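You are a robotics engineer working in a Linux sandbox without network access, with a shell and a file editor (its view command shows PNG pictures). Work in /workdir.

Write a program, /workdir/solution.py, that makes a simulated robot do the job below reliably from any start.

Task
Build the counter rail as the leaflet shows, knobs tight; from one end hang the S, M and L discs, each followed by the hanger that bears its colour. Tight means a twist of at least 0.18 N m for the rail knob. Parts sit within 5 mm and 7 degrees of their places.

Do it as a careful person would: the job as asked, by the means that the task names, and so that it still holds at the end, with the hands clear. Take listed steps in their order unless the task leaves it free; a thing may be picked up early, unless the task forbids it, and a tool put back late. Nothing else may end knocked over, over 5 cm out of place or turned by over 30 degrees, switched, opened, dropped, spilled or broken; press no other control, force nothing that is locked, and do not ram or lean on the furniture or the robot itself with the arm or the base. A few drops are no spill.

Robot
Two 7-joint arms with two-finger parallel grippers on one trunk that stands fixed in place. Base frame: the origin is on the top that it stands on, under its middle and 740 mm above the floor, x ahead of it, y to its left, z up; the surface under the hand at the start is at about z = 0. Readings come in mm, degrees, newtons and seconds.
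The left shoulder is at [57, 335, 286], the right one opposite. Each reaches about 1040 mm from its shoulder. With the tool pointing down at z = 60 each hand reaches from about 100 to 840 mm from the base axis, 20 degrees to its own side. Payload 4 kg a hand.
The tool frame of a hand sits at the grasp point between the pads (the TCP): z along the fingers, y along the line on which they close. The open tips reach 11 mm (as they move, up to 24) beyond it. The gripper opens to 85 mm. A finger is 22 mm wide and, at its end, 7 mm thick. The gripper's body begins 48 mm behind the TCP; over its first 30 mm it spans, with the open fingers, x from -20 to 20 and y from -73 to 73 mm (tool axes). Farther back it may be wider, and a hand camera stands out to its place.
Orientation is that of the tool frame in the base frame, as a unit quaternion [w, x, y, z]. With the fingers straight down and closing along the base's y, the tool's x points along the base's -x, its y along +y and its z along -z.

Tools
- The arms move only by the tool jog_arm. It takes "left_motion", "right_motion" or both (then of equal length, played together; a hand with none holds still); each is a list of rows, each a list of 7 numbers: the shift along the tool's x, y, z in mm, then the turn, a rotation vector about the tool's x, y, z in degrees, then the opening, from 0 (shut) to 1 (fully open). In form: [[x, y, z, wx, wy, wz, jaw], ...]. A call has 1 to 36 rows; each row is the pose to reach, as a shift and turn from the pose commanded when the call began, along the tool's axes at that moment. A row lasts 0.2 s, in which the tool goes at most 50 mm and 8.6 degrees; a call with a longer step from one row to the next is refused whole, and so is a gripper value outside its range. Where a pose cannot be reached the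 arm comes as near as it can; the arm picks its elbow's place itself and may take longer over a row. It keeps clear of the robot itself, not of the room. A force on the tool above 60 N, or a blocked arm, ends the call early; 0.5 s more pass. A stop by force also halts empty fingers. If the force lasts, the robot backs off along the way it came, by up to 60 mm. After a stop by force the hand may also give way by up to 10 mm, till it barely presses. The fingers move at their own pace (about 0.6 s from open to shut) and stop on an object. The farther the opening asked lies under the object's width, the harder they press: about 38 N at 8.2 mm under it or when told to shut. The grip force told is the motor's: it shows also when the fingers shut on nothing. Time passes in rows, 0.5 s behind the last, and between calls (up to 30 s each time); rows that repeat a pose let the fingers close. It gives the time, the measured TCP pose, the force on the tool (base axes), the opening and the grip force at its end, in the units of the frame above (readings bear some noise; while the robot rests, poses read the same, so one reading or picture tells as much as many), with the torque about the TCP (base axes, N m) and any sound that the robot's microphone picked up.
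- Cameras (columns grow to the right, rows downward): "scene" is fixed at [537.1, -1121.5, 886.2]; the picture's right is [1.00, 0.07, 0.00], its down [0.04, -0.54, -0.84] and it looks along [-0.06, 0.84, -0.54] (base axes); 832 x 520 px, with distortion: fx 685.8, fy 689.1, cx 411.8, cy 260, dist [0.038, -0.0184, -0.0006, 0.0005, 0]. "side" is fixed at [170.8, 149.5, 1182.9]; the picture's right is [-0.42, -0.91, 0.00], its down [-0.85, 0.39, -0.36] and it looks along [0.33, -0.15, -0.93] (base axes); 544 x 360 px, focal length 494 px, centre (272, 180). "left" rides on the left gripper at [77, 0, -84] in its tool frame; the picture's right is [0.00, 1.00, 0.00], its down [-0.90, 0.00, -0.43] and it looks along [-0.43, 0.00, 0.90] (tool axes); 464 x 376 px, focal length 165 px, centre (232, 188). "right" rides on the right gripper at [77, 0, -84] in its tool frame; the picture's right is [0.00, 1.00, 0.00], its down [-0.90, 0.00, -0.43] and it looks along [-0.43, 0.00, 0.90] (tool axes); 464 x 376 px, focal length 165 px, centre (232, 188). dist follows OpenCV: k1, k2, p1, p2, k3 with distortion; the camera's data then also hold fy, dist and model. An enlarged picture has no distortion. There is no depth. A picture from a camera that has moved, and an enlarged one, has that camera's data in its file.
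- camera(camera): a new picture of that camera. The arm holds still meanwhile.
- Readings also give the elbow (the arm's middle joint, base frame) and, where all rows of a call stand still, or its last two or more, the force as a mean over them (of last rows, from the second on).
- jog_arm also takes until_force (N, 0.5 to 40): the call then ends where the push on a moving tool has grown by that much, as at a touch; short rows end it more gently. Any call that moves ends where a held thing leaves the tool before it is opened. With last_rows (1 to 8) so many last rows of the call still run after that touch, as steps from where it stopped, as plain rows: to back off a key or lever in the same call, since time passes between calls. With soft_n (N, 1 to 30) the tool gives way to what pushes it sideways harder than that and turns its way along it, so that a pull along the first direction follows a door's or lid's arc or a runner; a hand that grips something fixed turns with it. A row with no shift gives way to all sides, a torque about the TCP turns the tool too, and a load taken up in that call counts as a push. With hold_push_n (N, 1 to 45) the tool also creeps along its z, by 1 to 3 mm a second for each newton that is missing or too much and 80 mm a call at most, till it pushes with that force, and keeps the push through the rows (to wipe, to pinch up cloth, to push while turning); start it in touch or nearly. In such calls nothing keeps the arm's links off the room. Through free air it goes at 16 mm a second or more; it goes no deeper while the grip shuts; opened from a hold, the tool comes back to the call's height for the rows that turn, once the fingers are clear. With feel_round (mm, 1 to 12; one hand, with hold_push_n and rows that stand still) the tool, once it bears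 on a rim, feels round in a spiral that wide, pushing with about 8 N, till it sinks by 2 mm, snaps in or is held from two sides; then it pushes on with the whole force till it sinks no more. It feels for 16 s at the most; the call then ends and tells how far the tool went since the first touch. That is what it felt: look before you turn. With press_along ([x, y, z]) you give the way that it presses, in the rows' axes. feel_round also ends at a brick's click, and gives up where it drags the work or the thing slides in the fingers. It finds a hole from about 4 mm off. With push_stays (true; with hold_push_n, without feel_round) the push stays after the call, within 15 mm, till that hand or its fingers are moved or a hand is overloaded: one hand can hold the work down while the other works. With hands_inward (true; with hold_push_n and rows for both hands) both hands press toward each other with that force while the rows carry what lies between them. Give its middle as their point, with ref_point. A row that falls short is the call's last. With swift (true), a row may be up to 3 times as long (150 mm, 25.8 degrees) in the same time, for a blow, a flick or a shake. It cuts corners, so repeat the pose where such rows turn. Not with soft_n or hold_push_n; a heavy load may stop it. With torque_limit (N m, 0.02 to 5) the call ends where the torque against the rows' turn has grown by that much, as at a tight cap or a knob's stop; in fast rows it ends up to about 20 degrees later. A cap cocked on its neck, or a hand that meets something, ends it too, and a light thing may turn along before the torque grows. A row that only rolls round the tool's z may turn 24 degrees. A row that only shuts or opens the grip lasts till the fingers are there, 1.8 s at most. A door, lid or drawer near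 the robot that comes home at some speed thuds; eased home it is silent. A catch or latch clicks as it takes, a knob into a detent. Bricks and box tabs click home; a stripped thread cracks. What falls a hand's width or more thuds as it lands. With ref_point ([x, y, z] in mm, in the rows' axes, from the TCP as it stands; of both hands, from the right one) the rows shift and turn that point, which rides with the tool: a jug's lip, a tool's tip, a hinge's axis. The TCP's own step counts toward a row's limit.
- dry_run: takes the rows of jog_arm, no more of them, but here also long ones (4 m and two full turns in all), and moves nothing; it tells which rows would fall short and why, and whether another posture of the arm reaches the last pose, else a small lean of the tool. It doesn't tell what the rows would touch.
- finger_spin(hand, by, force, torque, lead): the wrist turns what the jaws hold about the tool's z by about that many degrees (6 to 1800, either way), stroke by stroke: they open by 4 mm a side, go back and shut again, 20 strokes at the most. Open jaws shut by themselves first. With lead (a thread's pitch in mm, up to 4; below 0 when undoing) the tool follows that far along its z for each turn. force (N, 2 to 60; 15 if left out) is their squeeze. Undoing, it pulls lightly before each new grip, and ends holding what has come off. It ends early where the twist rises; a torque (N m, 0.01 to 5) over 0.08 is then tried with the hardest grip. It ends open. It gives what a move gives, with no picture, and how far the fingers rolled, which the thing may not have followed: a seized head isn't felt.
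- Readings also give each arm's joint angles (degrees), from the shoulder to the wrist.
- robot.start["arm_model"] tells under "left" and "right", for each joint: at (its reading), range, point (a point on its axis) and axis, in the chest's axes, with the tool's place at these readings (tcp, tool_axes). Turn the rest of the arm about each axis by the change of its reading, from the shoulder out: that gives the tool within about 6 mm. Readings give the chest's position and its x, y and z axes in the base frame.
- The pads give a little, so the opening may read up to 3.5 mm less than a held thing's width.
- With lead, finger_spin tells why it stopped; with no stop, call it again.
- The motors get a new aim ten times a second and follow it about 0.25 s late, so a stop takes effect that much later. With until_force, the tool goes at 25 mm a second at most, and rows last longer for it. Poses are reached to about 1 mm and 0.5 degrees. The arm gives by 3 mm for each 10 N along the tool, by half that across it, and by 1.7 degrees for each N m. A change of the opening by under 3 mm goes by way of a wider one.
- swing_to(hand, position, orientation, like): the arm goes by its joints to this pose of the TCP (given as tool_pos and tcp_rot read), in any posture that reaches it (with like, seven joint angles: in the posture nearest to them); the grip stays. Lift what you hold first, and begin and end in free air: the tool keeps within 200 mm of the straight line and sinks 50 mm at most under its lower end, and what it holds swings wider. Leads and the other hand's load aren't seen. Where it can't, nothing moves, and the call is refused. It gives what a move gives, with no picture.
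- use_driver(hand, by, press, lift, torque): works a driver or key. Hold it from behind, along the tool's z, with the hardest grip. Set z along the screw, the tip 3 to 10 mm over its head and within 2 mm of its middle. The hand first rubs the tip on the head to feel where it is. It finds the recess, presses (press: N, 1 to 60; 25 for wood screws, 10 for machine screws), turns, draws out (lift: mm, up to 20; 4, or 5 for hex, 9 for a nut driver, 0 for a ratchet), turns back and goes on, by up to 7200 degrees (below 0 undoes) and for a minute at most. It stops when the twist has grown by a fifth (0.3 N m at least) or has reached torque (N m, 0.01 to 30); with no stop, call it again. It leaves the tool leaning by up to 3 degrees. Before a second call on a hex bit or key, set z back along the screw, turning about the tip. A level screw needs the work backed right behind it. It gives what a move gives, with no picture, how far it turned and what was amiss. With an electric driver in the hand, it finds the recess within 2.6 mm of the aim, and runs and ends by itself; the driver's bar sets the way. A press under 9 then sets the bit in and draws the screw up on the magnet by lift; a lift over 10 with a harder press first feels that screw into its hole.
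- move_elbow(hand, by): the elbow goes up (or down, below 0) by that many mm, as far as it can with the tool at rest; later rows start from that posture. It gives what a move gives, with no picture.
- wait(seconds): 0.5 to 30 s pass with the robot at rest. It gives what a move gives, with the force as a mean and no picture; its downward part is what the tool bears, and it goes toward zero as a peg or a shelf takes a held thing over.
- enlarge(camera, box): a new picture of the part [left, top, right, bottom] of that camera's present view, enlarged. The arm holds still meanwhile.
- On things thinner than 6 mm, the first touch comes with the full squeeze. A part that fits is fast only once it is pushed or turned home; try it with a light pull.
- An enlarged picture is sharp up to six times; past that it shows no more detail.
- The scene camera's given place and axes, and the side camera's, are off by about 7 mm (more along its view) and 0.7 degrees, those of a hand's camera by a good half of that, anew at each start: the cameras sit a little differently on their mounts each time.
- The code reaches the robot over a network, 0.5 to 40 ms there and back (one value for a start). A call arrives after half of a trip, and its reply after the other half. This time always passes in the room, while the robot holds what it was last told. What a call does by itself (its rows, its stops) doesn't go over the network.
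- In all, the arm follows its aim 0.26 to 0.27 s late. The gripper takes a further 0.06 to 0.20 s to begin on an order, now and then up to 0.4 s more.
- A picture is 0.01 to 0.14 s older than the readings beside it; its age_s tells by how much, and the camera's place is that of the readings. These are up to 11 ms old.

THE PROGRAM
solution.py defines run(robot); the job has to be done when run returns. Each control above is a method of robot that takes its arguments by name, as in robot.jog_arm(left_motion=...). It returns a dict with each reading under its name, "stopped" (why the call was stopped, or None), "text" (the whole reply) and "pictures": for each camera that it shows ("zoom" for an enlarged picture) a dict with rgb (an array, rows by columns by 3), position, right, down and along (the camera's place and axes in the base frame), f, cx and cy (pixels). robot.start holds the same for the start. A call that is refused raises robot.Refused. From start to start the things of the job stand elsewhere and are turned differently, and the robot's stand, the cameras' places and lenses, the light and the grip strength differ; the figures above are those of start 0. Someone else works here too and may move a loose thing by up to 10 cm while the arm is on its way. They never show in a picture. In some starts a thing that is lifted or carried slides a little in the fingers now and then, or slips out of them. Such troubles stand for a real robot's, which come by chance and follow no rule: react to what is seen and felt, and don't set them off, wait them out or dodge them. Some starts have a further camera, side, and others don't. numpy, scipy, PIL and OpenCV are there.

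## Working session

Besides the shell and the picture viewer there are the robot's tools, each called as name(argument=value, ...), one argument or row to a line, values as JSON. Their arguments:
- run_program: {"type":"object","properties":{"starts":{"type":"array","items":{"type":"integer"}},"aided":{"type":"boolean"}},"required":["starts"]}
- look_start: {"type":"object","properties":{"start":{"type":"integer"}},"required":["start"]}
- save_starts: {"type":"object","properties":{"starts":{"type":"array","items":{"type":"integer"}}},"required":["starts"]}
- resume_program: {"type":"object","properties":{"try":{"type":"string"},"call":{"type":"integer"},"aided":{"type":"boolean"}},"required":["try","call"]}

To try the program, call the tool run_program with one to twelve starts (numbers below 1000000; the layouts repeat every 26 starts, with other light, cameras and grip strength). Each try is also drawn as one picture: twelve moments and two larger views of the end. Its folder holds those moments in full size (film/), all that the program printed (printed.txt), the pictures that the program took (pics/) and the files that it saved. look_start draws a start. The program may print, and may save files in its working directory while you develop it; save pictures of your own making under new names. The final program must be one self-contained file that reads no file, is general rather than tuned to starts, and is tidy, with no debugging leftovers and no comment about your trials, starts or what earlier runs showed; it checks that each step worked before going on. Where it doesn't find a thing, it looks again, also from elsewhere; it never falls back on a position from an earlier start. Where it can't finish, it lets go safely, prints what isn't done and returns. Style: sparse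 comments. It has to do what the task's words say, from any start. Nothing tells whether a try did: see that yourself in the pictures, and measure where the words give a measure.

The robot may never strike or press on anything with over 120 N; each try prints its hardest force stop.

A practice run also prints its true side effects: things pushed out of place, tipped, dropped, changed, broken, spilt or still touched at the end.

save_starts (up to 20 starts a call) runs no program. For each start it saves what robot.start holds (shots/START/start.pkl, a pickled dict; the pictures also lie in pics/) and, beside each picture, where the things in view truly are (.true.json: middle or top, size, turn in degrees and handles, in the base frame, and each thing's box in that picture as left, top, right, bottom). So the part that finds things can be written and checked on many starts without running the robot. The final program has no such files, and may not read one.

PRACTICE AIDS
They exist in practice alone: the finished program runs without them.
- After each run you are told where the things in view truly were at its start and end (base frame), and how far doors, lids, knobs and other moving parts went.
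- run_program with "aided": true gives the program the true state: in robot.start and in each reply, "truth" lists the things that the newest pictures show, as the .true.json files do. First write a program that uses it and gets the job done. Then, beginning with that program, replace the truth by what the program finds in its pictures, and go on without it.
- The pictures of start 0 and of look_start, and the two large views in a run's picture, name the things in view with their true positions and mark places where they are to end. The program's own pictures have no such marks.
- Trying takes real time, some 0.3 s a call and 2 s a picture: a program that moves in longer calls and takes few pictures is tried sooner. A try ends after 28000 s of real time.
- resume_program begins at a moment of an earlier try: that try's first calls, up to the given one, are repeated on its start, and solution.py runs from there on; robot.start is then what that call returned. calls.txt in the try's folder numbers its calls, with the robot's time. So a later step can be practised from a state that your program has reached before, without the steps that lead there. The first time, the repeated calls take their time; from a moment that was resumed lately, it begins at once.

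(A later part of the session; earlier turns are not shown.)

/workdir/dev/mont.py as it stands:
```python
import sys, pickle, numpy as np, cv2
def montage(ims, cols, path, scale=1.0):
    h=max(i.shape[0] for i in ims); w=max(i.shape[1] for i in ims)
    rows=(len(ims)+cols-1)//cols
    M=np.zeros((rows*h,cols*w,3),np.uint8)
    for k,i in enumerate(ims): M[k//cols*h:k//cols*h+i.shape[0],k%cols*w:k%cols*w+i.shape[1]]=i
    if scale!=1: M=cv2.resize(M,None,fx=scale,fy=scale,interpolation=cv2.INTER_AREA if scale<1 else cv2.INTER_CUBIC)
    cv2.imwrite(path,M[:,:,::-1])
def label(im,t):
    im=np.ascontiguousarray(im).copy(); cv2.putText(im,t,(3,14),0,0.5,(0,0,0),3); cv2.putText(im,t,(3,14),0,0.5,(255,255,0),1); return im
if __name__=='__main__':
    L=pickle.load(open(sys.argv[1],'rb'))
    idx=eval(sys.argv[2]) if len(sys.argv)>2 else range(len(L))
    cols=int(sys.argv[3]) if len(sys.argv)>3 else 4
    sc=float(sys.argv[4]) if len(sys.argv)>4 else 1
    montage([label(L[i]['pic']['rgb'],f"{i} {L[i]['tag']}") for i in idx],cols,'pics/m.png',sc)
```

```bash
cd /workdir && ls && wc -l src/* dev/* && cat src/a_base.py src/b_shapes.py
```

```text
dev
pics
runs
shots
solution.py
src
start0
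survey.py
   72 src/a_base.py
  126 src/b_shapes.py
  173 src/b_sight.py
  122 src/c_hand.py
    7 dev/a1.py
  126 dev/base0.py
  117 dev/collect_job.py
   12 dev/collect_view.py
   37 dev/e1.py
  133 dev/e10.py
  139 dev/e11.py
  167 dev/e12.py
   47 dev/e2.py
   33 dev/e3.py
   23 dev/e4.py
   51 dev/e5.py
    9 dev/e6.py
   52 dev/e7.py
   40 dev/e8.py
   43 dev/e9.py
   29 dev/hpath.py
   17 dev/ink.py
   16 dev/mont.py
   36 dev/off.py
    6 dev/r2.py
   27 dev/rect.py
   19 dev/stat.py
   68 dev/vis0.py
 1747 total
"""Builds the counter rail, then hangs the size discs and the hangers on it.

The left hand works; the right hand's camera gives a second view. Poses are 4x4 matrices, in mm and degrees.
"""
import itertools

import cv2
import numpy as np
from scipy.optimize import least_squares
from scipy.spatial.transform import Rotation


class Trouble(Exception):
    """A step did not go as planned."""


# Geometry

def shift(x=0.0, y=0.0, z=0.0):
    T = np.eye(4)
    T[:3, 3] = x, y, z
    return T


def turn(x=0.0, y=0.0, z=0.0):
    T = np.eye(4)
    T[:3, :3] = Rotation.from_rotvec([x, y, z], degrees=True).as_matrix()
    return T


def placed(T, point):
    T = T.copy()
    T[:3, 3] = point
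    return T


def nudged(T, step):
    """T shifted and turned about its own origin, along the base's axes."""
    return placed(turn(*step[3:]) @ T, T[:3, 3] + step[:3])


def between(A, B):
    """The step that nudges A to B."""
    return np.r_[B[:3, 3] - A[:3, 3], Rotation.from_matrix(B[:3, :3] @ A[:3, :3].T).as_rotvec(degrees=True)]


def apply(T, points):
    return np.asarray(points, float) @ T[:3, :3].T + T[:3, 3]


def unit(v):
    return v / np.maximum(np.linalg.norm(v, axis=-1, keepdims=True), 1e-9)


def angle(a, b):
    return np.degrees(np.arccos(np.clip(unit(a) @ unit(b), -1, 1)))


def wrap(degrees):
    return (degrees + 180) % 360 - 180


def heading(T):
    return np.degrees(np.arctan2(T[1, 0] - T[0, 1], T[0, 0] + T[1, 1]))


def down(yaw):
    return turn(z=yaw) @ turn(y=180)


inv, norm = np.linalg.inv, np.linalg.norm
UP = np.array([0, 0, 1.0])


# Shapes

def skin(rings, hollow=False):
    """Samples the edges of a surface given as rings of points: (point, two facet normals, length) per row."""
    rings = np.asarray(rings, float)
    ahead = np.roll(rings, -1, 1)
    facets = unit(np.cross(ahead[:-1] - rings[1:], ahead[1:] - rings[:-1])) * (-1 if hollow else 1)
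    middles = rings.mean(1)
    caps = [np.broadcast_to(unit(middles[a] - middles[b]), rings[:1].shape) for a, b in ((0, 1), (-1, -2))]
    capped = np.concatenate([caps[0], facets, caps[1]])
    edges = [(rings, ahead, capped[:-1], capped[1:]), (rings[:-1], rings[1:], np.roll(facets, 1, 1), facets)]
    a, b, n1, n2 = (np.vstack([edge[k].reshape(-1, 3) for edge in edges]) for k in range(4))
    length = norm(b - a, axis=1)
    counts = np.maximum(np.ceil(length / np.clip(length / 25, 2.5, 15)), 1).astype(int)
    row = np.repeat(np.arange(len(a)), counts)
    t = np.concatenate([(np.arange(n) + 0.5) / n for n in counts])[:, None]
    return np.c_[a[row] + (b - a)[row] * t, n1[row], n2[row], (length / counts)[row]]


def prism(outline, low, high, frame=np.eye(4), hollow=False):
    return skin([apply(frame, [(x, y, z) for x, y in outline]) for z in (low, high)], hollow)


def arc(radius, first=0, last=345, count=24):
    a = np.radians(np.linspace(first, last, count))
    return radius * np.c_[np.cos(a), np.sin(a)]


def oblong(x, y):
    return [(x, y), (-x, y), (-x, -y), (x, -y)]


def lathe(profile):
    return skin([[(x, y, z) for x, y in arc(radius, 0, 350, 36)] for radius, z in profile])


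def dense(line, step=5):
    line = np.asarray(line, float)
    return np.vstack([np.linspace(a, b, int(np.ceil(norm(b - a) / step)), endpoint=False) for a, b in zip(line, line[1:])] + [line[-1:]])


def wire(line, radius=3):
    along = unit(np.gradient(line, axis=0))
    across = np.cross(along, [1, 0, 0])
    return skin([p + np.outer(arc(radius, 0, 330, 12)[:, 0], [1, 0, 0]) + np.outer(arc(radius, 0, 330, 12)[:, 1], a) for p, a in zip(line, across)])


def grid(*axes):
    return np.array(list(itertools.product(*axes)), float)


FACING_X = turn(z=90) @ turn(x=90)
SOCKETS, NOTCHES = (-190, 190), (-125, -75, -25, 25, 75, 125)


class Shape:
    """`skins` are (ink, edges), fitted to pictures. `marks` are (ink, points, weight), for the search.
    `close_ups` are (point, size in mm) that are worth a picture."""

    def __init__(self, skins, marks, close_ups):
        self.skins, self.marks, self.close_ups = skins, marks, close_ups
        points = np.vstack([edges[:, :3] for _, edges in skins])
        self.points = points[np.unique(np.round(points / 3), axis=0, return_index=True)[1]]


def foot_shape():
    frames = [prism(oblong(half, half), 40.9, 41, shift(x), hollow) for x in SOCKETS for half, hollow in ((14.1, False), (9.1, True))]
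    rim = np.vstack([grid(range(-200, 201, 25), (-67, 67), [41]), grid((-230, 230), (-40, 0, 40), [41])])
    return Shape([('bright', np.vstack(frames))],
                 [('wood', grid(range(-210, 211, 30), (-45, -22, 22, 45), [41]), 1), ('wood', rim, -1)],
                 [((x, 0, 41), 80) for x in SOCKETS])


def upright_shape():
    body = np.vstack([prism(oblong(8, 8), -180, 0), prism(arc(3), 0, 31)])
    body[:, 9] *= np.where(body[:, 2] > -1, 4, 1)
    return Shape([('any', body)], [('metal', grid([0], [0], range(-175, 31, 10)), 1)], [((0, 0, 8), 70), ((0, 0, -120), 170)])


def bar_shape():
    top = [(x + dx, z) for x in NOTCHES[::-1] for dx, z in ((6.5, 10), (4, 7.5), (4, 3), (-4, 3), (-4, 7.5), (-6.5, 10))]
    pieces = [prism([(-180, -10), (180, -10), (180, 10), *top, (-180, 10)], -4, 4, turn(x=90))]
    pieces += [prism(arc(11), -10, 10, shift(x)) for x in SOCKETS] + [prism(arc(3.9), 9.9, 10, shift(x), True) for x in SOCKETS]
    body = np.vstack(pieces)
    body[:, 9] *= np.where(body[:, 9] < 5, 2, 0.5)
    marks = np.vstack([grid(range(-180, 181, 10), [0], [8]), grid((-197, -190, 190, 197), (-7, 7), [8])])
    return Shape([('any', body)], [('metal', marks, 1)], [((-150, 0, 5), 140), ((0, 0, 5), 170), ((150, 0, 5), 140)])


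def knob_shape():
    profile = [(8.5, -14), (10.9, -11.6), (12.5, -9), (13.5, -5.5), (14, -2), (13.9, 2.5), (12.5, 6.8), (10, 10.5), (7.2, 12.7), (4, 14)]
    ring = np.c_[arc(24, 0, 315, 8), np.zeros(8)]
    return Shape([('dark', lathe(profile))], [('dark', grid((-7, 7), (-7, 7), (-5, 5)), 1), ('dark', ring, -1)], [((0, 0, 0), 60)])


def disc_shape(colour):
    outline = [*arc(38, -78, 258, 56), (-4.5, -30), (-4.5, 6), (4.5, 6), (4.5, -30)]
    face = np.vstack([arc(33, -60, 240, 16), arc(20, -45, 225, 8)])
    return Shape([(colour, prism(outline, -2, 2, FACING_X))], [(colour, np.c_[np.zeros(24), face], 1)], [((0, 0, 0), 125)])


def hanger_shape(colour, span):
    half = [(0, -65.5), (0.45 * span, -75.5), (span - 5, -102.5), (span, -113.5), (span - 7, -124.5), (0, -124.5)]
    loop = half + [(-y, z) for y, z in half[-2::-1]]
    lines = [dense([(0, y, z) for y, z in line], step) for line, step in ((loop, 8), ([(0, -42), (0, -30.5), *arc(20, -30, 205, 20)], 4))]
    return Shape([('blue', np.vstack([wire(line) for line in lines])), (colour, prism(oblong(8, 8), -62.5, -42.5))],
                 [('blue', np.vstack(lines)[::2], 1), (colour, grid((-4, 4), (-4, 4), (-57, -48)), 0.4)],
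                 [((0, 0, -20), 120), ((0, 0, -65), 320)])


FOOT, UPRIGHT, BAR, KNOB = foot_shape(), upright_shape(), bar_shape(), knob_shape()


def fingertips(width):
    return np.interp(width, [0, 28, 52, 70, 85], [24, 23.5, 21, 17, 11])


def gripper(width):
    """Boxes (low corner, high corner) that hold the hand, in the tool frame."""
    gap, tip = width / 2, fingertips(width)
    finger = [((-11, gap, tip - 38), (11, gap + 7.5, tip)), ((-13, gap + 6, tip - 38), (13, gap + 15, tip - 18)),
              ((-18, gap * 0.8 + 2, tip - 56), (18, gap * 0.8 + 38, tip - 38)), ((-19, gap * 0.4 + 4, -55), (19, gap * 0.4 + 56, tip - 56))]
    finger += [((a[0], -b[1], a[2]), (b[0], -a[1], b[2])) for a, b in finger]
    return np.array(finger + [((-20, -68, -80), (20, 68, -50)), ((-42, -46, -330), (42, 46, -80)), ((42, -24, -135), (98, 24, -88))])
```

```bash
cd /workdir && cat src/b_sight.py src/c_hand.py
```

```text
# Sight

def ramp(value, zero, one):
    return np.clip((value - zero) / (one - zero), 0, 1)


def sample(image, pixels):
    flat = np.clip(pixels - 0.5, -5, 5000).astype(np.float32)
    return cv2.remap(image, flat[..., 0], flat[..., 1], cv2.INTER_LINEAR, borderMode=cv2.BORDER_REPLICATE)


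class View:
    """A picture with its camera, and with the hands as they stood."""

    def __init__(self, picture, hands, owner=None):
        self.f, self.centre = picture['f'], np.array([picture['cx'], picture['cy']])
        self.rgb = cv2.GaussianBlur(picture['rgb'].astype(np.float32), (0, 0), 0.7) * (owner.balance if owner else 1) + 4
        self.rgb = self.rgb.astype(np.float32)
        self.owner, self.cache = owner, {}
        self.given = shift(*picture['position'])
        self.given[:3, :3] = Rotation.from_matrix(np.c_[picture['right'], picture['down'], picture['along']]).as_matrix()
        if owner:
            self.given = placed(self.given @ inv(CAMERA), owner.read('tool_pos')) @ CAMERA
        self.blockers = [(inv(hand.pose()), gripper(hand.read('gripper_width'))[:-1 if hand is owner else None]) for hand in hands]

    def frame(self):
        return self.given @ self.owner.mount if self.owner else self.given

    def project(self, points):
        local = apply(inv(self.frame()), points)
        return self.centre + self.f * local[..., :2] / np.maximum(local[..., 2:], 1)

    def sees(self, points):
        pixels = self.project(points)
        seen = ((pixels > 3) & (pixels < np.array(self.rgb.shape[1::-1]) - 3)).all(-1)
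        for to_tool, boxes in self.blockers:
            eye = apply(to_tool, self.frame()[:3, 3])
            ray = apply(to_tool, points[seen]) - eye + 1e-6
            t = (boxes[:, :, None] - eye) / ray
            enter, leave = t.min(1).max(-1), t.max(1).min(-1)
            seen[seen] = ~((enter < leave) & (leave > 0) & (enter < 1 - 4 / norm(ray, axis=1))).any(0)
        return seen

    def ink(self, name):
        """How much each pixel looks like that material, from 0 to 1."""
        if name not in self.cache:
            r, g, b = self.rgb.transpose(2, 0, 1)
            hue, saturation, _ = cv2.cvtColor(self.rgb / 255, cv2.COLOR_RGB2HSV).transpose(2, 0, 1)
            hue, light = wrap(hue), np.log(self.rgb.min(2))
            self.cache[name] = {
                'blue': lambda: ramp(1 - np.maximum(r, g) / b, 0.08, 0.4),
                'green': lambda: ramp(1 - np.maximum(r, b) / g, 0.06, 0.4),
                'red': lambda: ramp(saturation, 0.5, 0.7) * ramp(abs(hue), 14, 8),
                'yellow': lambda: ramp(saturation, 0.55, 0.8) * ramp(abs(hue - 50), 20, 12),
                'wood': lambda: ramp(saturation, 0.15, 0.3) * ramp(abs(hue - 13), 17, 10),
                'dark': lambda: ramp(self.rgb.max(2) / np.percentile(self.rgb.max(2), 85), 0.7, 0.35) * ramp(r - b, 55, 25),
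                'bright': lambda: light * 1.3,
                'metal': lambda: ramp(cv2.morphologyEx(light, cv2.MORPH_TOPHAT, np.ones((31, 31), np.uint8)), 0.15, 0.45) * ramp(saturation, 0.3, 0.15),
            }[name]().astype(np.float32)
        return self.cache[name]

    def slope(self, name):
        """The ink's gradient; for 'any', that of whichever of brightness and warmth changes most."""
        if ('slope', name) not in self.cache:
            light = np.log(self.rgb + 10)
            layers = [light[..., 0] * 5, light[..., 2] * 5, (light[..., 0] - light[..., 2]) * 9] if name == 'any' else [self.ink(name)]
            slopes = np.array([np.stack(np.gradient(cv2.GaussianBlur(layer, (0, 0), 0.8))[::-1], -1) for layer in layers])
            self.cache['slope', name] = np.take_along_axis(slopes, norm(slopes, axis=-1).argmax(0)[None, ..., None], 0)[0]
        return self.cache['slope', name]

    def match(self, shape, pose, reach):
        """Pairs the shape's outline with edges up to `reach` mm away. Rows: point, outward way, offset, pixel size,
        edge strength, length."""
        eye, rows = apply(inv(pose), self.frame()[:3, 3]), [np.zeros((0, 10))]
        for ink, edges in shape.skins:
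            sight = eye - edges[:, :3]
            front1, front2 = (edges[:, 3:6] * sight).sum(1), (edges[:, 6:9] * sight).sum(1)
            keep = front1 * front2 < 0
            if ink == 'any':
                keep |= (front1 > 0) & (front2 > 0) & ((edges[:, 3:6] * edges[:, 6:9]).sum(1) < 0.8)
            keep[keep] = self.sees(apply(pose, edges[keep, :3]))
            if not keep.any():
                continue
            edges, sight, front1, front2 = edges[keep], sight[keep], front1[keep, None], front2[keep, None]
            points = apply(pose, edges[:, :3])
            outward = unit((edges[:, 3:6] * front2 - edges[:, 6:9] * front1) * np.sign(front2 - front1)) @ pose[:3, :3].T
            pixels = self.project(points)
            step = self.project(points + 0.1 * outward) - pixels
            size, way = 0.1 / np.maximum(norm(step, axis=1), 1e-3), unit(step)
            span = reach + 1.5 * size[:, None]
            offsets = np.linspace(-1, 1, int(np.clip(2.5 * np.median(span / size[:, None]), 9, 90))) * span
            slope = sample(self.slope(ink), pixels[:, None] + (offsets / size[:, None])[..., None] * way[:, None])
            across = -(slope * way[:, None]).sum(-1)
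            aslant = abs(slope[..., 0] * way[:, None, 1] - slope[..., 1] * way[:, None, 0])
            strength = np.maximum((abs(across) if ink == 'any' else across) - 0.7 * aslant, 0)
            before, here, after = strength[:, :-2], strength[:, 1:-1], strength[:, 2:]
            peaks = (here >= before) * (here > after) * here / (here + 0.05)
            best = np.arange(len(points)), (peaks * np.exp(-(offsets[:, 1:-1] / span) ** 2)).argmax(1)
            fraction = (after - before)[best] / np.maximum(2 * (2 * here - before - after)[best], 1e-6)
            offset = offsets[:, 1:-1][best] + np.clip(fraction, -0.5, 0.5) * (offsets[:, 1] - offsets[:, 0])
            length = edges[:, 9] * norm(np.cross(unit(np.cross(edges[:, 3:6], edges[:, 6:9])), unit(sight)), axis=1)
            rows.append(np.c_[points, outward, offset, size, peaks[best], length])
        return np.vstack(rows)


def equations(rows, origin):
    """What matched edges say about a step of the shape: (Jacobian, offsets, weights)."""
    jacobian = np.c_[rows[:, 3:6], np.radians(np.cross(rows[:, :3] - origin, rows[:, 3:6]))]
    return jacobian, rows[:, 6], rows[:, 8] ** 2 * rows[:, 9] / (0.3 + rows[:, 7]) ** 2 / 10


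def solve(jacobian, offsets, weights, slack, spread, pull=0):
    """Robust least squares; `spread` is how far each unknown is expected to stray, `pull` where to."""
    step, stiffness = np.zeros(jacobian.shape[1]), 1 / np.asarray(spread, float) ** 2
    for _ in range(3):
        w = weights / (1 + ((offsets - jacobian @ step) / slack) ** 2)
        step = np.linalg.solve((jacobian.T * w) @ jacobian + np.diag(stiffness), jacobian.T @ (w * offsets) + stiffness * pull)
    return step


def support(shape, pose, views):
    """The share of the visible outline that lies on edges."""
    rows = np.vstack([view.match(shape, pose, 0.8) for view in views])
    weights = rows[:, 9] / (0.3 + rows[:, 7])
    return (weights * rows[:, 8] * np.exp(-(rows[:, 6] / (0.45 + 0.8 * rows[:, 7])) ** 2)).sum() / (weights.sum() + 8)


def refine(shape, pose, views, spread, reaches=(5, 4, 3, 2, 1.3, 0.8)):
    guess = pose
    for reach in reaches:
        rows = np.vstack([view.match(shape, pose, reach) for view in views])
        pose = nudged(pose, solve(*equations(rows, pose[:3, 3]), reach / 2.5 + 0.4 * rows[:, 7], spread, between(pose, guess)))
    return pose


def fit(shape, guesses, views, spread):
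    """The best pose near any of the guesses, with its support. The first guess has the benefit of the doubt."""
    poses = [refine(shape, guess, views, spread) for guess in guesses]
    scores = np.array([support(shape, pose, views) for pose in poses])
    best = np.argmax(scores * np.r_[1.06, np.ones(len(poses) - 1)])
    return poses[best], scores[best]


def calibrate(hands, foot, views):
    """Finds the foot and how the hand cameras sit on their mounts, from views of the sockets."""
    poses = [fit(FOOT, [shift(x, y) @ foot for x, y, _ in grid((0, -14, -7, 7, 14), (0, -14, -7, 7, 14), [0])],
                 [view], (30, 30, 0.1, 0.01, 0.01, 0.01)) for view in views]
    views, poses = zip(*[(view, pose) for view, (pose, score) in zip(views, poses) if score > 0.4] or [((), ())])
    if any(sum(getattr(view, 'owner', None) is hand for view in views) < 4 for hand in hands):
        raise Trouble('the sockets were not seen often enough')
    seen_as = [inv(view.frame()) @ pose for view, pose in zip(views, poses)]
    for reach in (8, 6, 4, 2, 1.3, 0.8, 0.8):
        blocks = []
        for view, relative in zip(views, seen_as):
            pose = view.frame() @ relative if reach > 3 else foot
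            rows = view.match(FOOT, pose, min(reach, 2))
            points = apply(foot @ inv(pose), rows[:, :3])
            rows[:, 6] += ((rows[:, :3] - points) * rows[:, 3:6]).sum(1)
            jacobian, offsets, weights = equations(rows, foot[:3, 3])
            by_camera = -equations(rows, view.frame()[:3, 3])[0] @ np.kron(np.eye(2), view.frame()[:3, :3])
            blocks.append(np.c_[jacobian, *(by_camera * (view.owner is hand) for hand in hands), offsets, weights])
        system = np.vstack(blocks)
        pull = np.concatenate([np.zeros(6)] + [between(hand.mount, np.eye(4)) for hand in hands])
        step = solve(system[:, :-2], *system[:, -2:].T, reach if reach > 3 else reach / 2,
                     [30, 30, 5, 1e-4, 1e-4, 5] + [4, 4, 4, 0.6, 0.6, 0.6] * len(hands), pull)
        foot = nudged(foot, step[:6])
        for hand, own in zip(hands, step[6:].reshape(-1, 6)):
            hand.mount = hand.mount @ shift(*own[:3]) @ turn(*own[3:])
    if support(FOOT, foot, views) < 0.55:
        raise Trouble('the views of the sockets do not agree')
    return foot


# Hands

CAMERA = shift(77, 0, -84) @ turn(y=-25.5) @ turn(z=90)
FOCAL, WRIST, REACH = 165.3, 309.5, 708


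class Hand:
    def __init__(self, robot, name, readings):
        self.robot, self.name, self.readings = robot, name, readings
        self.side = 1 if name == 'left' else -1
        self.shoulder = np.array(readings['chest position']) + [60, 330 * self.side, 0]
        self.aim, self.jaw = self.pose(), 85.0
        self.mount = np.eye(4)
        self.holds = None

    def read(self, what):
        return np.array(self.readings[f'{self.name}_{what}'], float)

    def pose(self):
        T = shift(*self.read('tool_pos'))
        T[:3, :3] = Rotation.from_quat(np.roll(self.read('tcp_rot'), -1)).as_matrix()
        return T

    def call(self, control, **arguments):
        try:
            reply = getattr(self.robot, control)(**arguments)
        except self.robot.Refused as refusal:
            raise Trouble(f'{control} was refused: {refusal}')
        self.readings.update(reply)
        return reply

    def bearing(self, T):
        x, y, _ = T[:3, 3] - self.shoulder
        return np.degrees(np.arctan2(y, x))

    def stretch(self, T):
        return norm(apply(T, [0, 0, -WRIST]) - self.shoulder)

    def drawn_in(self, T):
        """T, moved level toward the shoulder until it is in reach."""
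        arm = apply(T, [0, 0, -WRIST]) - self.shoulder
        excess = norm(arm[:2]) - np.sqrt(max(REACH ** 2 - arm[2] ** 2, 0))
        return shift(*-unit(arm[:2]) * max(excess, 0)) @ T

    def path(self, goal, speed, spin):
        """Poses 0.2 s apart; the hand rolls the way round that the wrist has room for."""
        start = self.aim
        yaw0, yaw1 = heading(start @ turn(y=180)), heading(goal @ turn(y=180))
        roll = -self.side * self.read('joint angles')[6] - wrap(self.bearing(goal) - self.bearing(start))
        yaw = min(wrap(yaw1 - yaw0) + np.array([0, -360, 360]), key=lambda d: abs(d) + 100 * max(0, abs(roll + d) - 176))
        lean0, lean1 = turn(z=-yaw0) @ start, turn(z=-yaw1) @ goal
        lean = between(lean0, lean1)[3:]
        way = goal[:3, 3] - start[:3, 3]
        rows = int(np.ceil(5 * max(norm(way) / speed, (norm(lean) + abs(yaw)) / spin, 0.1)))
        return [placed(turn(z=yaw0 + yaw * t) @ turn(*lean * t) @ lean0, start[:3, 3] + way * t)
                for t in np.arange(1, rows + 1) / rows]

    def play(self, poses, **options):
        """Runs through the poses; tells whether a touch ended that early."""
        while poses:
            part, poses = poses[:21], poses[21:]
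            rows = [[*between(np.eye(4), inv(self.aim) @ T).tolist(), self.jaw / 85] for T in part]
            reply = self.call('jog_arm', **{f'{self.name}_motion': rows}, **options)
            start, self.aim, now = self.aim, part[-1], self.pose()
            short = 'out of reach' in reply['text']
            touched = 'as much as was asked' in (reply['stopped'] or '')
            if touched:
                line = [nudged(A, between(A, B) * t) for A, B in zip([start] + part, part) for t in np.linspace(0, 1, 9)]
                self.aim = min(line, key=lambda T: norm(between(T, now) * [1, 1, 1, 2, 2, 2]))
            elif short or reply['stopped'] or 'hold_push_n' in options:
                self.aim = now
            if self.holds and abs(self.read('gripper_width') - self.holds) > 0.3 * self.holds + 0.8:
                raise Trouble('the part slipped in the fingers')
            if short or (reply['stopped'] and not touched):
                raise Trouble(reply['stopped'] or next(line for line in reply['text'].splitlines() if 'out of reach' in line))
            if touched:
                return True
        return False

    def move(self, goal, speed=None, spin=40, rest=0, **options):
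        speed = speed or (110 if self.holds else 200)
        return self.play(self.path(goal, speed, spin) + [goal] * rest, **options)

    def travel(self, goal, rest=0):
        """A move through free air, kept within reach on the way."""
        poses = [self.drawn_in(T) for T in self.path(goal, 110 if self.holds else 180, 38)]
        self.play(poses + poses[-1:] * rest)

    def touch(self, goal, force, speed=12, spin=10):
        return self.move(goal, speed, spin, until_force=force)

    def settle(self):
        """Makes the robot's commanded pose equal the aim again; it drifts at stops."""
        quaternion = np.roll(Rotation.from_matrix(self.aim[:3, :3]).as_quat(), 1)
        self.call('swing_to', hand=self.name, position=self.aim[:3, 3].tolist(), orientation=quaternion.tolist(),
                  like=self.read('joint angles').tolist())

    def open(self, width):
        self.holds, self.jaw = None, width
        self.play([self.aim] * 4)

    def grip(self, width):
        self.jaw = 0.0
        self.play([self.aim] * 5)
        if abs(self.read('gripper_width') - width) > 0.12 * width + 1:
            raise Trouble(f'the fingers closed to {self.read("gripper_width")} mm, not to {width}')
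        self.holds = width

    def look(self, point=None, size=None):
        """A picture, enlarged to show `size` mm round the point if that is given."""
        tool = self.pose()
        if point is None:
            picture = self.call('camera', camera=self.name)['pictures'][self.name]
        else:
            x, y, z = apply(inv(tool @ CAMERA @ self.mount), point)
            z = max(z, 20)
            half = np.clip(FOCAL * size / z / 2, 31.4, 187) * np.array([464 / 376, 1])
            middle = np.clip(np.array([232, 188]) + FOCAL * np.array([x, y]) / z, half, [464, 376] - half)
            picture = self.call('enlarge', camera=self.name, box=[*(middle - half).tolist(), *(middle + half).tolist()])['pictures']['zoom']
        return View(picture, self, tool)
```

```bash
cd /workdir && cat dev/off.py dev/collect_view.py dev/collect_job.py
```

```text
import pickle, sys, time
sys.path.insert(0,'/workdir/dev')
from mont import montage,label
for _f in ('a_base','b_shapes','b_sight','c_hand'): exec(compile(open(f'/workdir/src/{_f}.py').read(),_f,'exec'))
np.set_printoptions(suppress=True,precision=2,linewidth=220)
class Fake:
    def __init__(s,name): s.name=name; s.mount=np.eye(4); s.balance=np.ones(3); s.T=shift(0,0,3000); s.w=85.
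    def pose(s): return s.T
    def read(s,k): return s.T[:3,3] if k=='tool_pos' else s.w
def grey(picture):
    patch=picture['rgb'][325:372,195:270].reshape(-1,3).mean(0); return patch.mean()/patch
def load(path):
    L=pickle.load(open(path+'/log.pkl','rb')); H={n:Fake(n) for n in('left','right')}
    for n in H: H[n].balance=grey(L[0]['start'][n])
    for e in L[1:]:
        h=H[e['hand']]; h.T=e['tool']; h.w=e['jaw']; e['view']=View(e['pic'],list(H.values()),h)
    return L,H,L[0]['F']
def draw(view,items,text='',reach=0.8):
    im=np.clip(view.rgb,0,255).astype(np.uint8).copy()
    for shape,pose in items:
        r=view.match(shape,pose,reach)
        for (u,v),q in zip(view.project(r[:,:3]),r):
            good=q[8]*np.exp(-(q[6]/(0.45+0.8*q[7]))**2)>.4
            cv2.circle(im,(int(u*16-8),int(v*16-8)),16,(0,255,255) if good else (255,0,255),-1,cv2.LINE_AA,4)
    return label(im,text)
def cal(path):
    import os
    L,H,F=load(path)
    if os.path.exists(path+'/cal.pkl'):
        F2,H['left'].mount,H['right'].mount=pickle.load(open(path+'/cal.pkl','rb')); return L,H,F2
    t=time.time(); V=[e['view'] for e in L[1:] if e['tag']=='socket']
    F2=calibrate(list(H.values()),shift(4,-5,0)@F@turn(z=.7),V)
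    print(path,between(F,F2),between(np.eye(4),H['left'].mount),between(np.eye(4),H['right'].mount),round(support(FOOT,F2,V),2),round(time.time()-t,1),H['left'].balance,H['right'].balance)
    pickle.dump((F2,H['left'].mount,H['right'].mount),open(path+'/cal.pkl','wb'))
    return L,H,F2
RUNS=['runs/019_start0']+[f'runs/020_start{s}' for s in (2,7,8,9,10,11)]


class View:
    def __init__(self, picture, hand=None, tool=None):
        self.rgb, self.f, self.centre = picture['rgb'], picture['f'], np.array([picture['cx'], picture['cy']])
        self.hand = hand
        self.given = shift(*picture['position'])
        self.given[:3, :3] = Rotation.from_matrix(np.array([picture['right'], picture['down'], picture['along']]).T).as_matrix()
        if hand:
            self.given = placed(self.given @ inv(CAMERA), tool[:3, 3]) @ CAMERA
        LOG.append(dict(tag=TAG[0], hand=hand and hand.name, tool=tool, pic=picture, jaw=hand and float(hand.read('gripper_width')), truth=hand.readings.get('truth') if hand else None))
LOG, TAG = [], ['']


import pickle
np.set_printoptions(suppress=True, precision=1, linewidth=200)
CRUISE = 300
class Part:
    def __init__(s, name, pose, grasp, width, jaw, hover, focus, off=(0, 0, 0)):
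        s.name, s.pose, s.grasp, s.width, s.jaw, s.hover, s.focus, s.off = name, pose, grasp, width, jaw, hover, focus, np.array(off, float)
def run(robot):
    try: job(robot)
    except Trouble as e: print('TROUBLE', e, TAG)
    finally: pickle.dump(LOG, open('log.pkl', 'wb')); print('\n' * 2500)
def job(robot):
    rd = dict(robot.start)
    L, R = Hand(robot, 'left', rd), Hand(robot, 'right', rd)
    f = [t for t in rd['truth'] if 'notched' in t['name']][0]['centre']
    F = shift(*([487.83, 35.07, 0] if f[0] > 560 else [452.6, -0.2, 0])) @ turn(z=45)
    LOG.append(dict(tag='foot', F=F, start=robot.start['pictures']))
    loc = lambda T: apply(inv(F), T[:3, 3])
    def tag(t): TAG[0] = t
    def sockets(h):
        tag('socket')
        for x in (-190, 190): h.look(apply(F, [x, 0, 41]), 70)
    for T in (shift(-200, -60, 320) @ down(60), shift(-200, -40, 320) @ turn(x=-20) @ down(170), shift(-160, -60, 320) @ down(260)):
        R.travel(F @ T, rest=3); sockets(R)
    R.travel(F @ shift(-300, -250, 420) @ turn(z=25) @ turn(y=-60) @ down(180), rest=3); sockets(R)
    print('post', R.read('joint angles'), loc(shift(*R.read('elbow'))))
    tag('post'); R.look(); R.look(apply(F, [0, 0, 41]), 450)
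    L.travel(placed(L.aim, [*L.aim[:2, 3], 345]))
    for x in (360, 180, 0, -180, -360):
        L.travel(F @ shift(x, 10, 345) @ down(90), rest=3); tag('survey'); L.look(); L.look(apply(L.pose(), [0, 0, 320]), 520)
        if abs(x) < 200: sockets(L)
    for T in (shift(-100, 0, 320) @ turn(y=-22) @ down(20), shift(60, 0, 320) @ turn(x=-22) @ down(190)):
        L.travel(F @ T, rest=3); sockets(L)
    def truth(part, views):
        ts = [t for t in robot.camera(camera='scene')['truth'] + LOG[-1]['truth'] if part.name in t['name']]
        if not ts: return
        c = apply(part.pose, part.off)
        t = min(ts, key=lambda t: norm(t['centre'] - c)); d = t['centre'] - c
        if norm(d) > 2: print('!!! off', part.name, TAG, F[:3, :3].T @ d, t['yaw'], t['tilt']); part.pose = shift(*d) @ part.pose
    def see(part, what, hands):
        tag(part.name + ':' + what); views = []
        for h in hands:
            for p, size in part.focus: views.append(h.look(apply(part.pose, p), size)); LOG[-1]['guess'] = part.pose
        LOG[-1]['truth'] = LOG[-1]['truth'] or []
        c = apply(part.pose, part.off); ts = [t for e in LOG[-len(views):] for t in e['truth'] or [] if part.name in t['name']]
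        if ts:
            t = min(ts, key=lambda t: norm(t['centre'] - c)); d = t['centre'] - c
            if norm(d) > 2.2: print('!!! off', TAG, F[:3, :3].T @ d, t['yaw'], t['tilt']); part.pose = shift(*d) @ part.pose
    def high(T, z=CRUISE): return placed(T, [*T[:2, 3], max(z, T[2, 3])])
    def leaned(T, pivot, axis=None):
        for a in range(45):
            Q = pivot @ turn(*(axis * a)) @ inv(pivot) @ T
            if L.stretch(shift(z=60) @ Q) < REACH - 4: break
        return Q
    def fetch(part, grasp):
        L.travel(high(L.aim)); L.jaw = part.jaw
        L.travel(high(grasp(), CRUISE))
        L.travel(shift(z=part.hover + 90) @ grasp(), rest=3); see(part, 'far', [L, R])
        for k in range(2):
            L.travel(grasp() @ shift(z=-part.hover), rest=3); see(part, 'near', [L])
        G = grasp(); L.move(G @ shift(z=-part.hover)); L.settle()
        L.move(G, speed=60, rest=2); L.grip(part.width); part.held = inv(L.pose()) @ part.pose; part.held[1, 3] = 0
    def held(part, what):
        part.pose = L.pose() @ part.held; see(part, what, [L, R]); part.held = inv(L.pose()) @ part.pose
    def carry(part, target, lift, cruise):
        L.move(shift(z=lift) @ L.aim, speed=30, rest=2); held(part, 'lifted')
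        L.travel(high(L.aim, cruise)); L.travel(high(target @ inv(part.held), cruise))
        L.move(target @ inv(part.held)); L.settle(); L.move(L.aim, rest=2); held(part, 'above')
        L.move(target @ inv(part.held))
    def lower(part, by, force, jaw, up):
        t = L.touch(shift(z=-by) @ L.aim, force); L.move(L.aim, rest=2); held(part, 'touch'); print(part.name, t, loc(part.pose), rd['t'])
        L.open(jaw); L.move(L.aim @ shift(z=-up), speed=60, rest=2); see(part, 'placed', [L, R])
    for ux, sx in ((280, -190), (370, 190)):
        p = Part('upright', F @ shift(ux, 80, 191), shift(z=-6) @ down(90), 16, 42, 75, [((0, 0, 5), 70), ((0, 0, -150), 110)], (0, 0, -74.5))
        fetch(p, lambda: p.pose @ p.grasp); carry(p, F @ shift(sx, 0, 233), 40, 290); lower(p, 46, 10, 38, 75)
    p = Part('notched', F @ shift(0, -130, 29), shift(z=13) @ down(180), 8, 34, 70, [((-160, 0, 5), 130), ((0, 0, 5), 130), ((160, 0, 5), 130)])
    fetch(p, lambda: p.pose @ p.grasp); carry(p, F @ shift(0, 0, 243), 30, 270); lower(p, 44, 4, 26, 80)
    for kx, sx in ((280, -190), (370, 190)):
        p = Part('knob', F @ shift(kx, -125, 25), None, 27.6, 47, 55, [((0, 0, 0), 60)])
        def grasp():
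            P = placed(turn(z=L.bearing(p.pose)), p.pose[:3, 3])
            return leaned(P @ shift(z=14.5) @ down(180), P, np.array([0, -1.0, 0]))
        fetch(p, grasp)
        spot = placed(p.pose, apply(F, [165, -115, 25]))
        L.move(shift(z=30) @ L.aim, speed=30); L.move(shift(z=30) @ spot @ inv(p.held)); L.move(shift(z=6) @ spot @ inv(p.held), speed=50)
        L.touch(shift(z=-10) @ L.aim, 3); L.open(47); L.move(L.aim @ shift(z=-55), speed=60); p.pose = spot
        L.move(grasp() @ shift(z=-55), rest=3); see(p, 'near', [L]); L.settle(); L.move(grasp(), speed=60, rest=2); L.grip(p.width); p.held = inv(L.pose()) @ p.pose
        S = F @ shift(sx, 0, 248); S = placed(down(L.bearing(S) - 25) @ p.held, S[:3, 3])
        carry(p, S, 30, 290)
        L.touch(shift(z=-20) @ L.aim, 4, speed=8); held(p, 'touch'); print('knob', loc(p.pose))
        for k in range(2): L.play([L.aim @ p.held @ turn(z=-10.0 * i) @ inv(p.held) for i in range(1, 16)], hold_push_n=4)
        held(p, 'turned')
        if SPIN:
            for k in range(5):
                r = L.call('finger_spin', hand='left', by=1800, lead=1.0, force=20, torque=0.28)
                if 'twist' in r['text']: break
            L.aim = L.pose()
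        L.open(45); L.move(shift(z=55) @ L.aim, speed=60, rest=2); see(p, 'placed', [L, R])
        L.travel(placed(F @ down(90), L.aim[:3, 3]))
    for dx, nx, col in ((385, -125, 'yellow'), (275, -25, 'green'), (330, 75, 'red')):
        p = Part(col, F @ shift(dx, -20, 48), shift(z=33) @ down(90), 4, 21, 50, [((0, 0, 0), 120)])
        fetch(p, lambda: leaned(p.pose @ p.grasp, p.pose, np.array([-1.0, 0, 0])))
        carry(p, F @ shift(nx, 0, 262), 90, 335); lower(p, 66, 4, 17, 60)
    for hx, nx, name in ((-335, -75, 'small'), (-390, 25, 'medium'), (-280, 125, 'large')):
        p = Part(name, F @ shift(hx + 1.5, -20, 138.5), shift(0, 27, 16) @ turn(x=-26) @ down(90), 6, 21, 55, [((0, 0, -15), 110), ((0, 0, -60), 300)], (-0.5, 0, -52.5))
        fetch(p, lambda: p.pose @ p.grasp)
        L.move(shift(z=70) @ L.aim, speed=30, rest=2); held(p, 'lifted')
        hook = lambda y, z, a: F @ shift(nx, y, z) @ turn(x=a) @ inv(p.held)
        L.move(high(L.aim, 410)); L.move(hook(45, 400, 0)); L.move(hook(90, 395, 20), spin=20); L.move(hook(92, 362, 35), spin=20); L.move(hook(52, 318, 38))
        L.move(hook(19, 274, 35), speed=60); L.settle(); L.move(L.aim, rest=2); held(p, 'above')
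        for a in ((3.8, 246, 30), (-1, 223.8, 25), (0, 209, 12), (0, 205, 0)):
            if L.touch(hook(*a), 4, speed=20): print('!!! touch', a, loc(L.aim))
        lower(p, 19, 3, 15, 50)
        L.travel(high(L.aim))
    L.travel(F @ shift(-50, 0, 340) @ down(90), rest=3); tag('end'); L.look(); R.look()
SPIN = False
```

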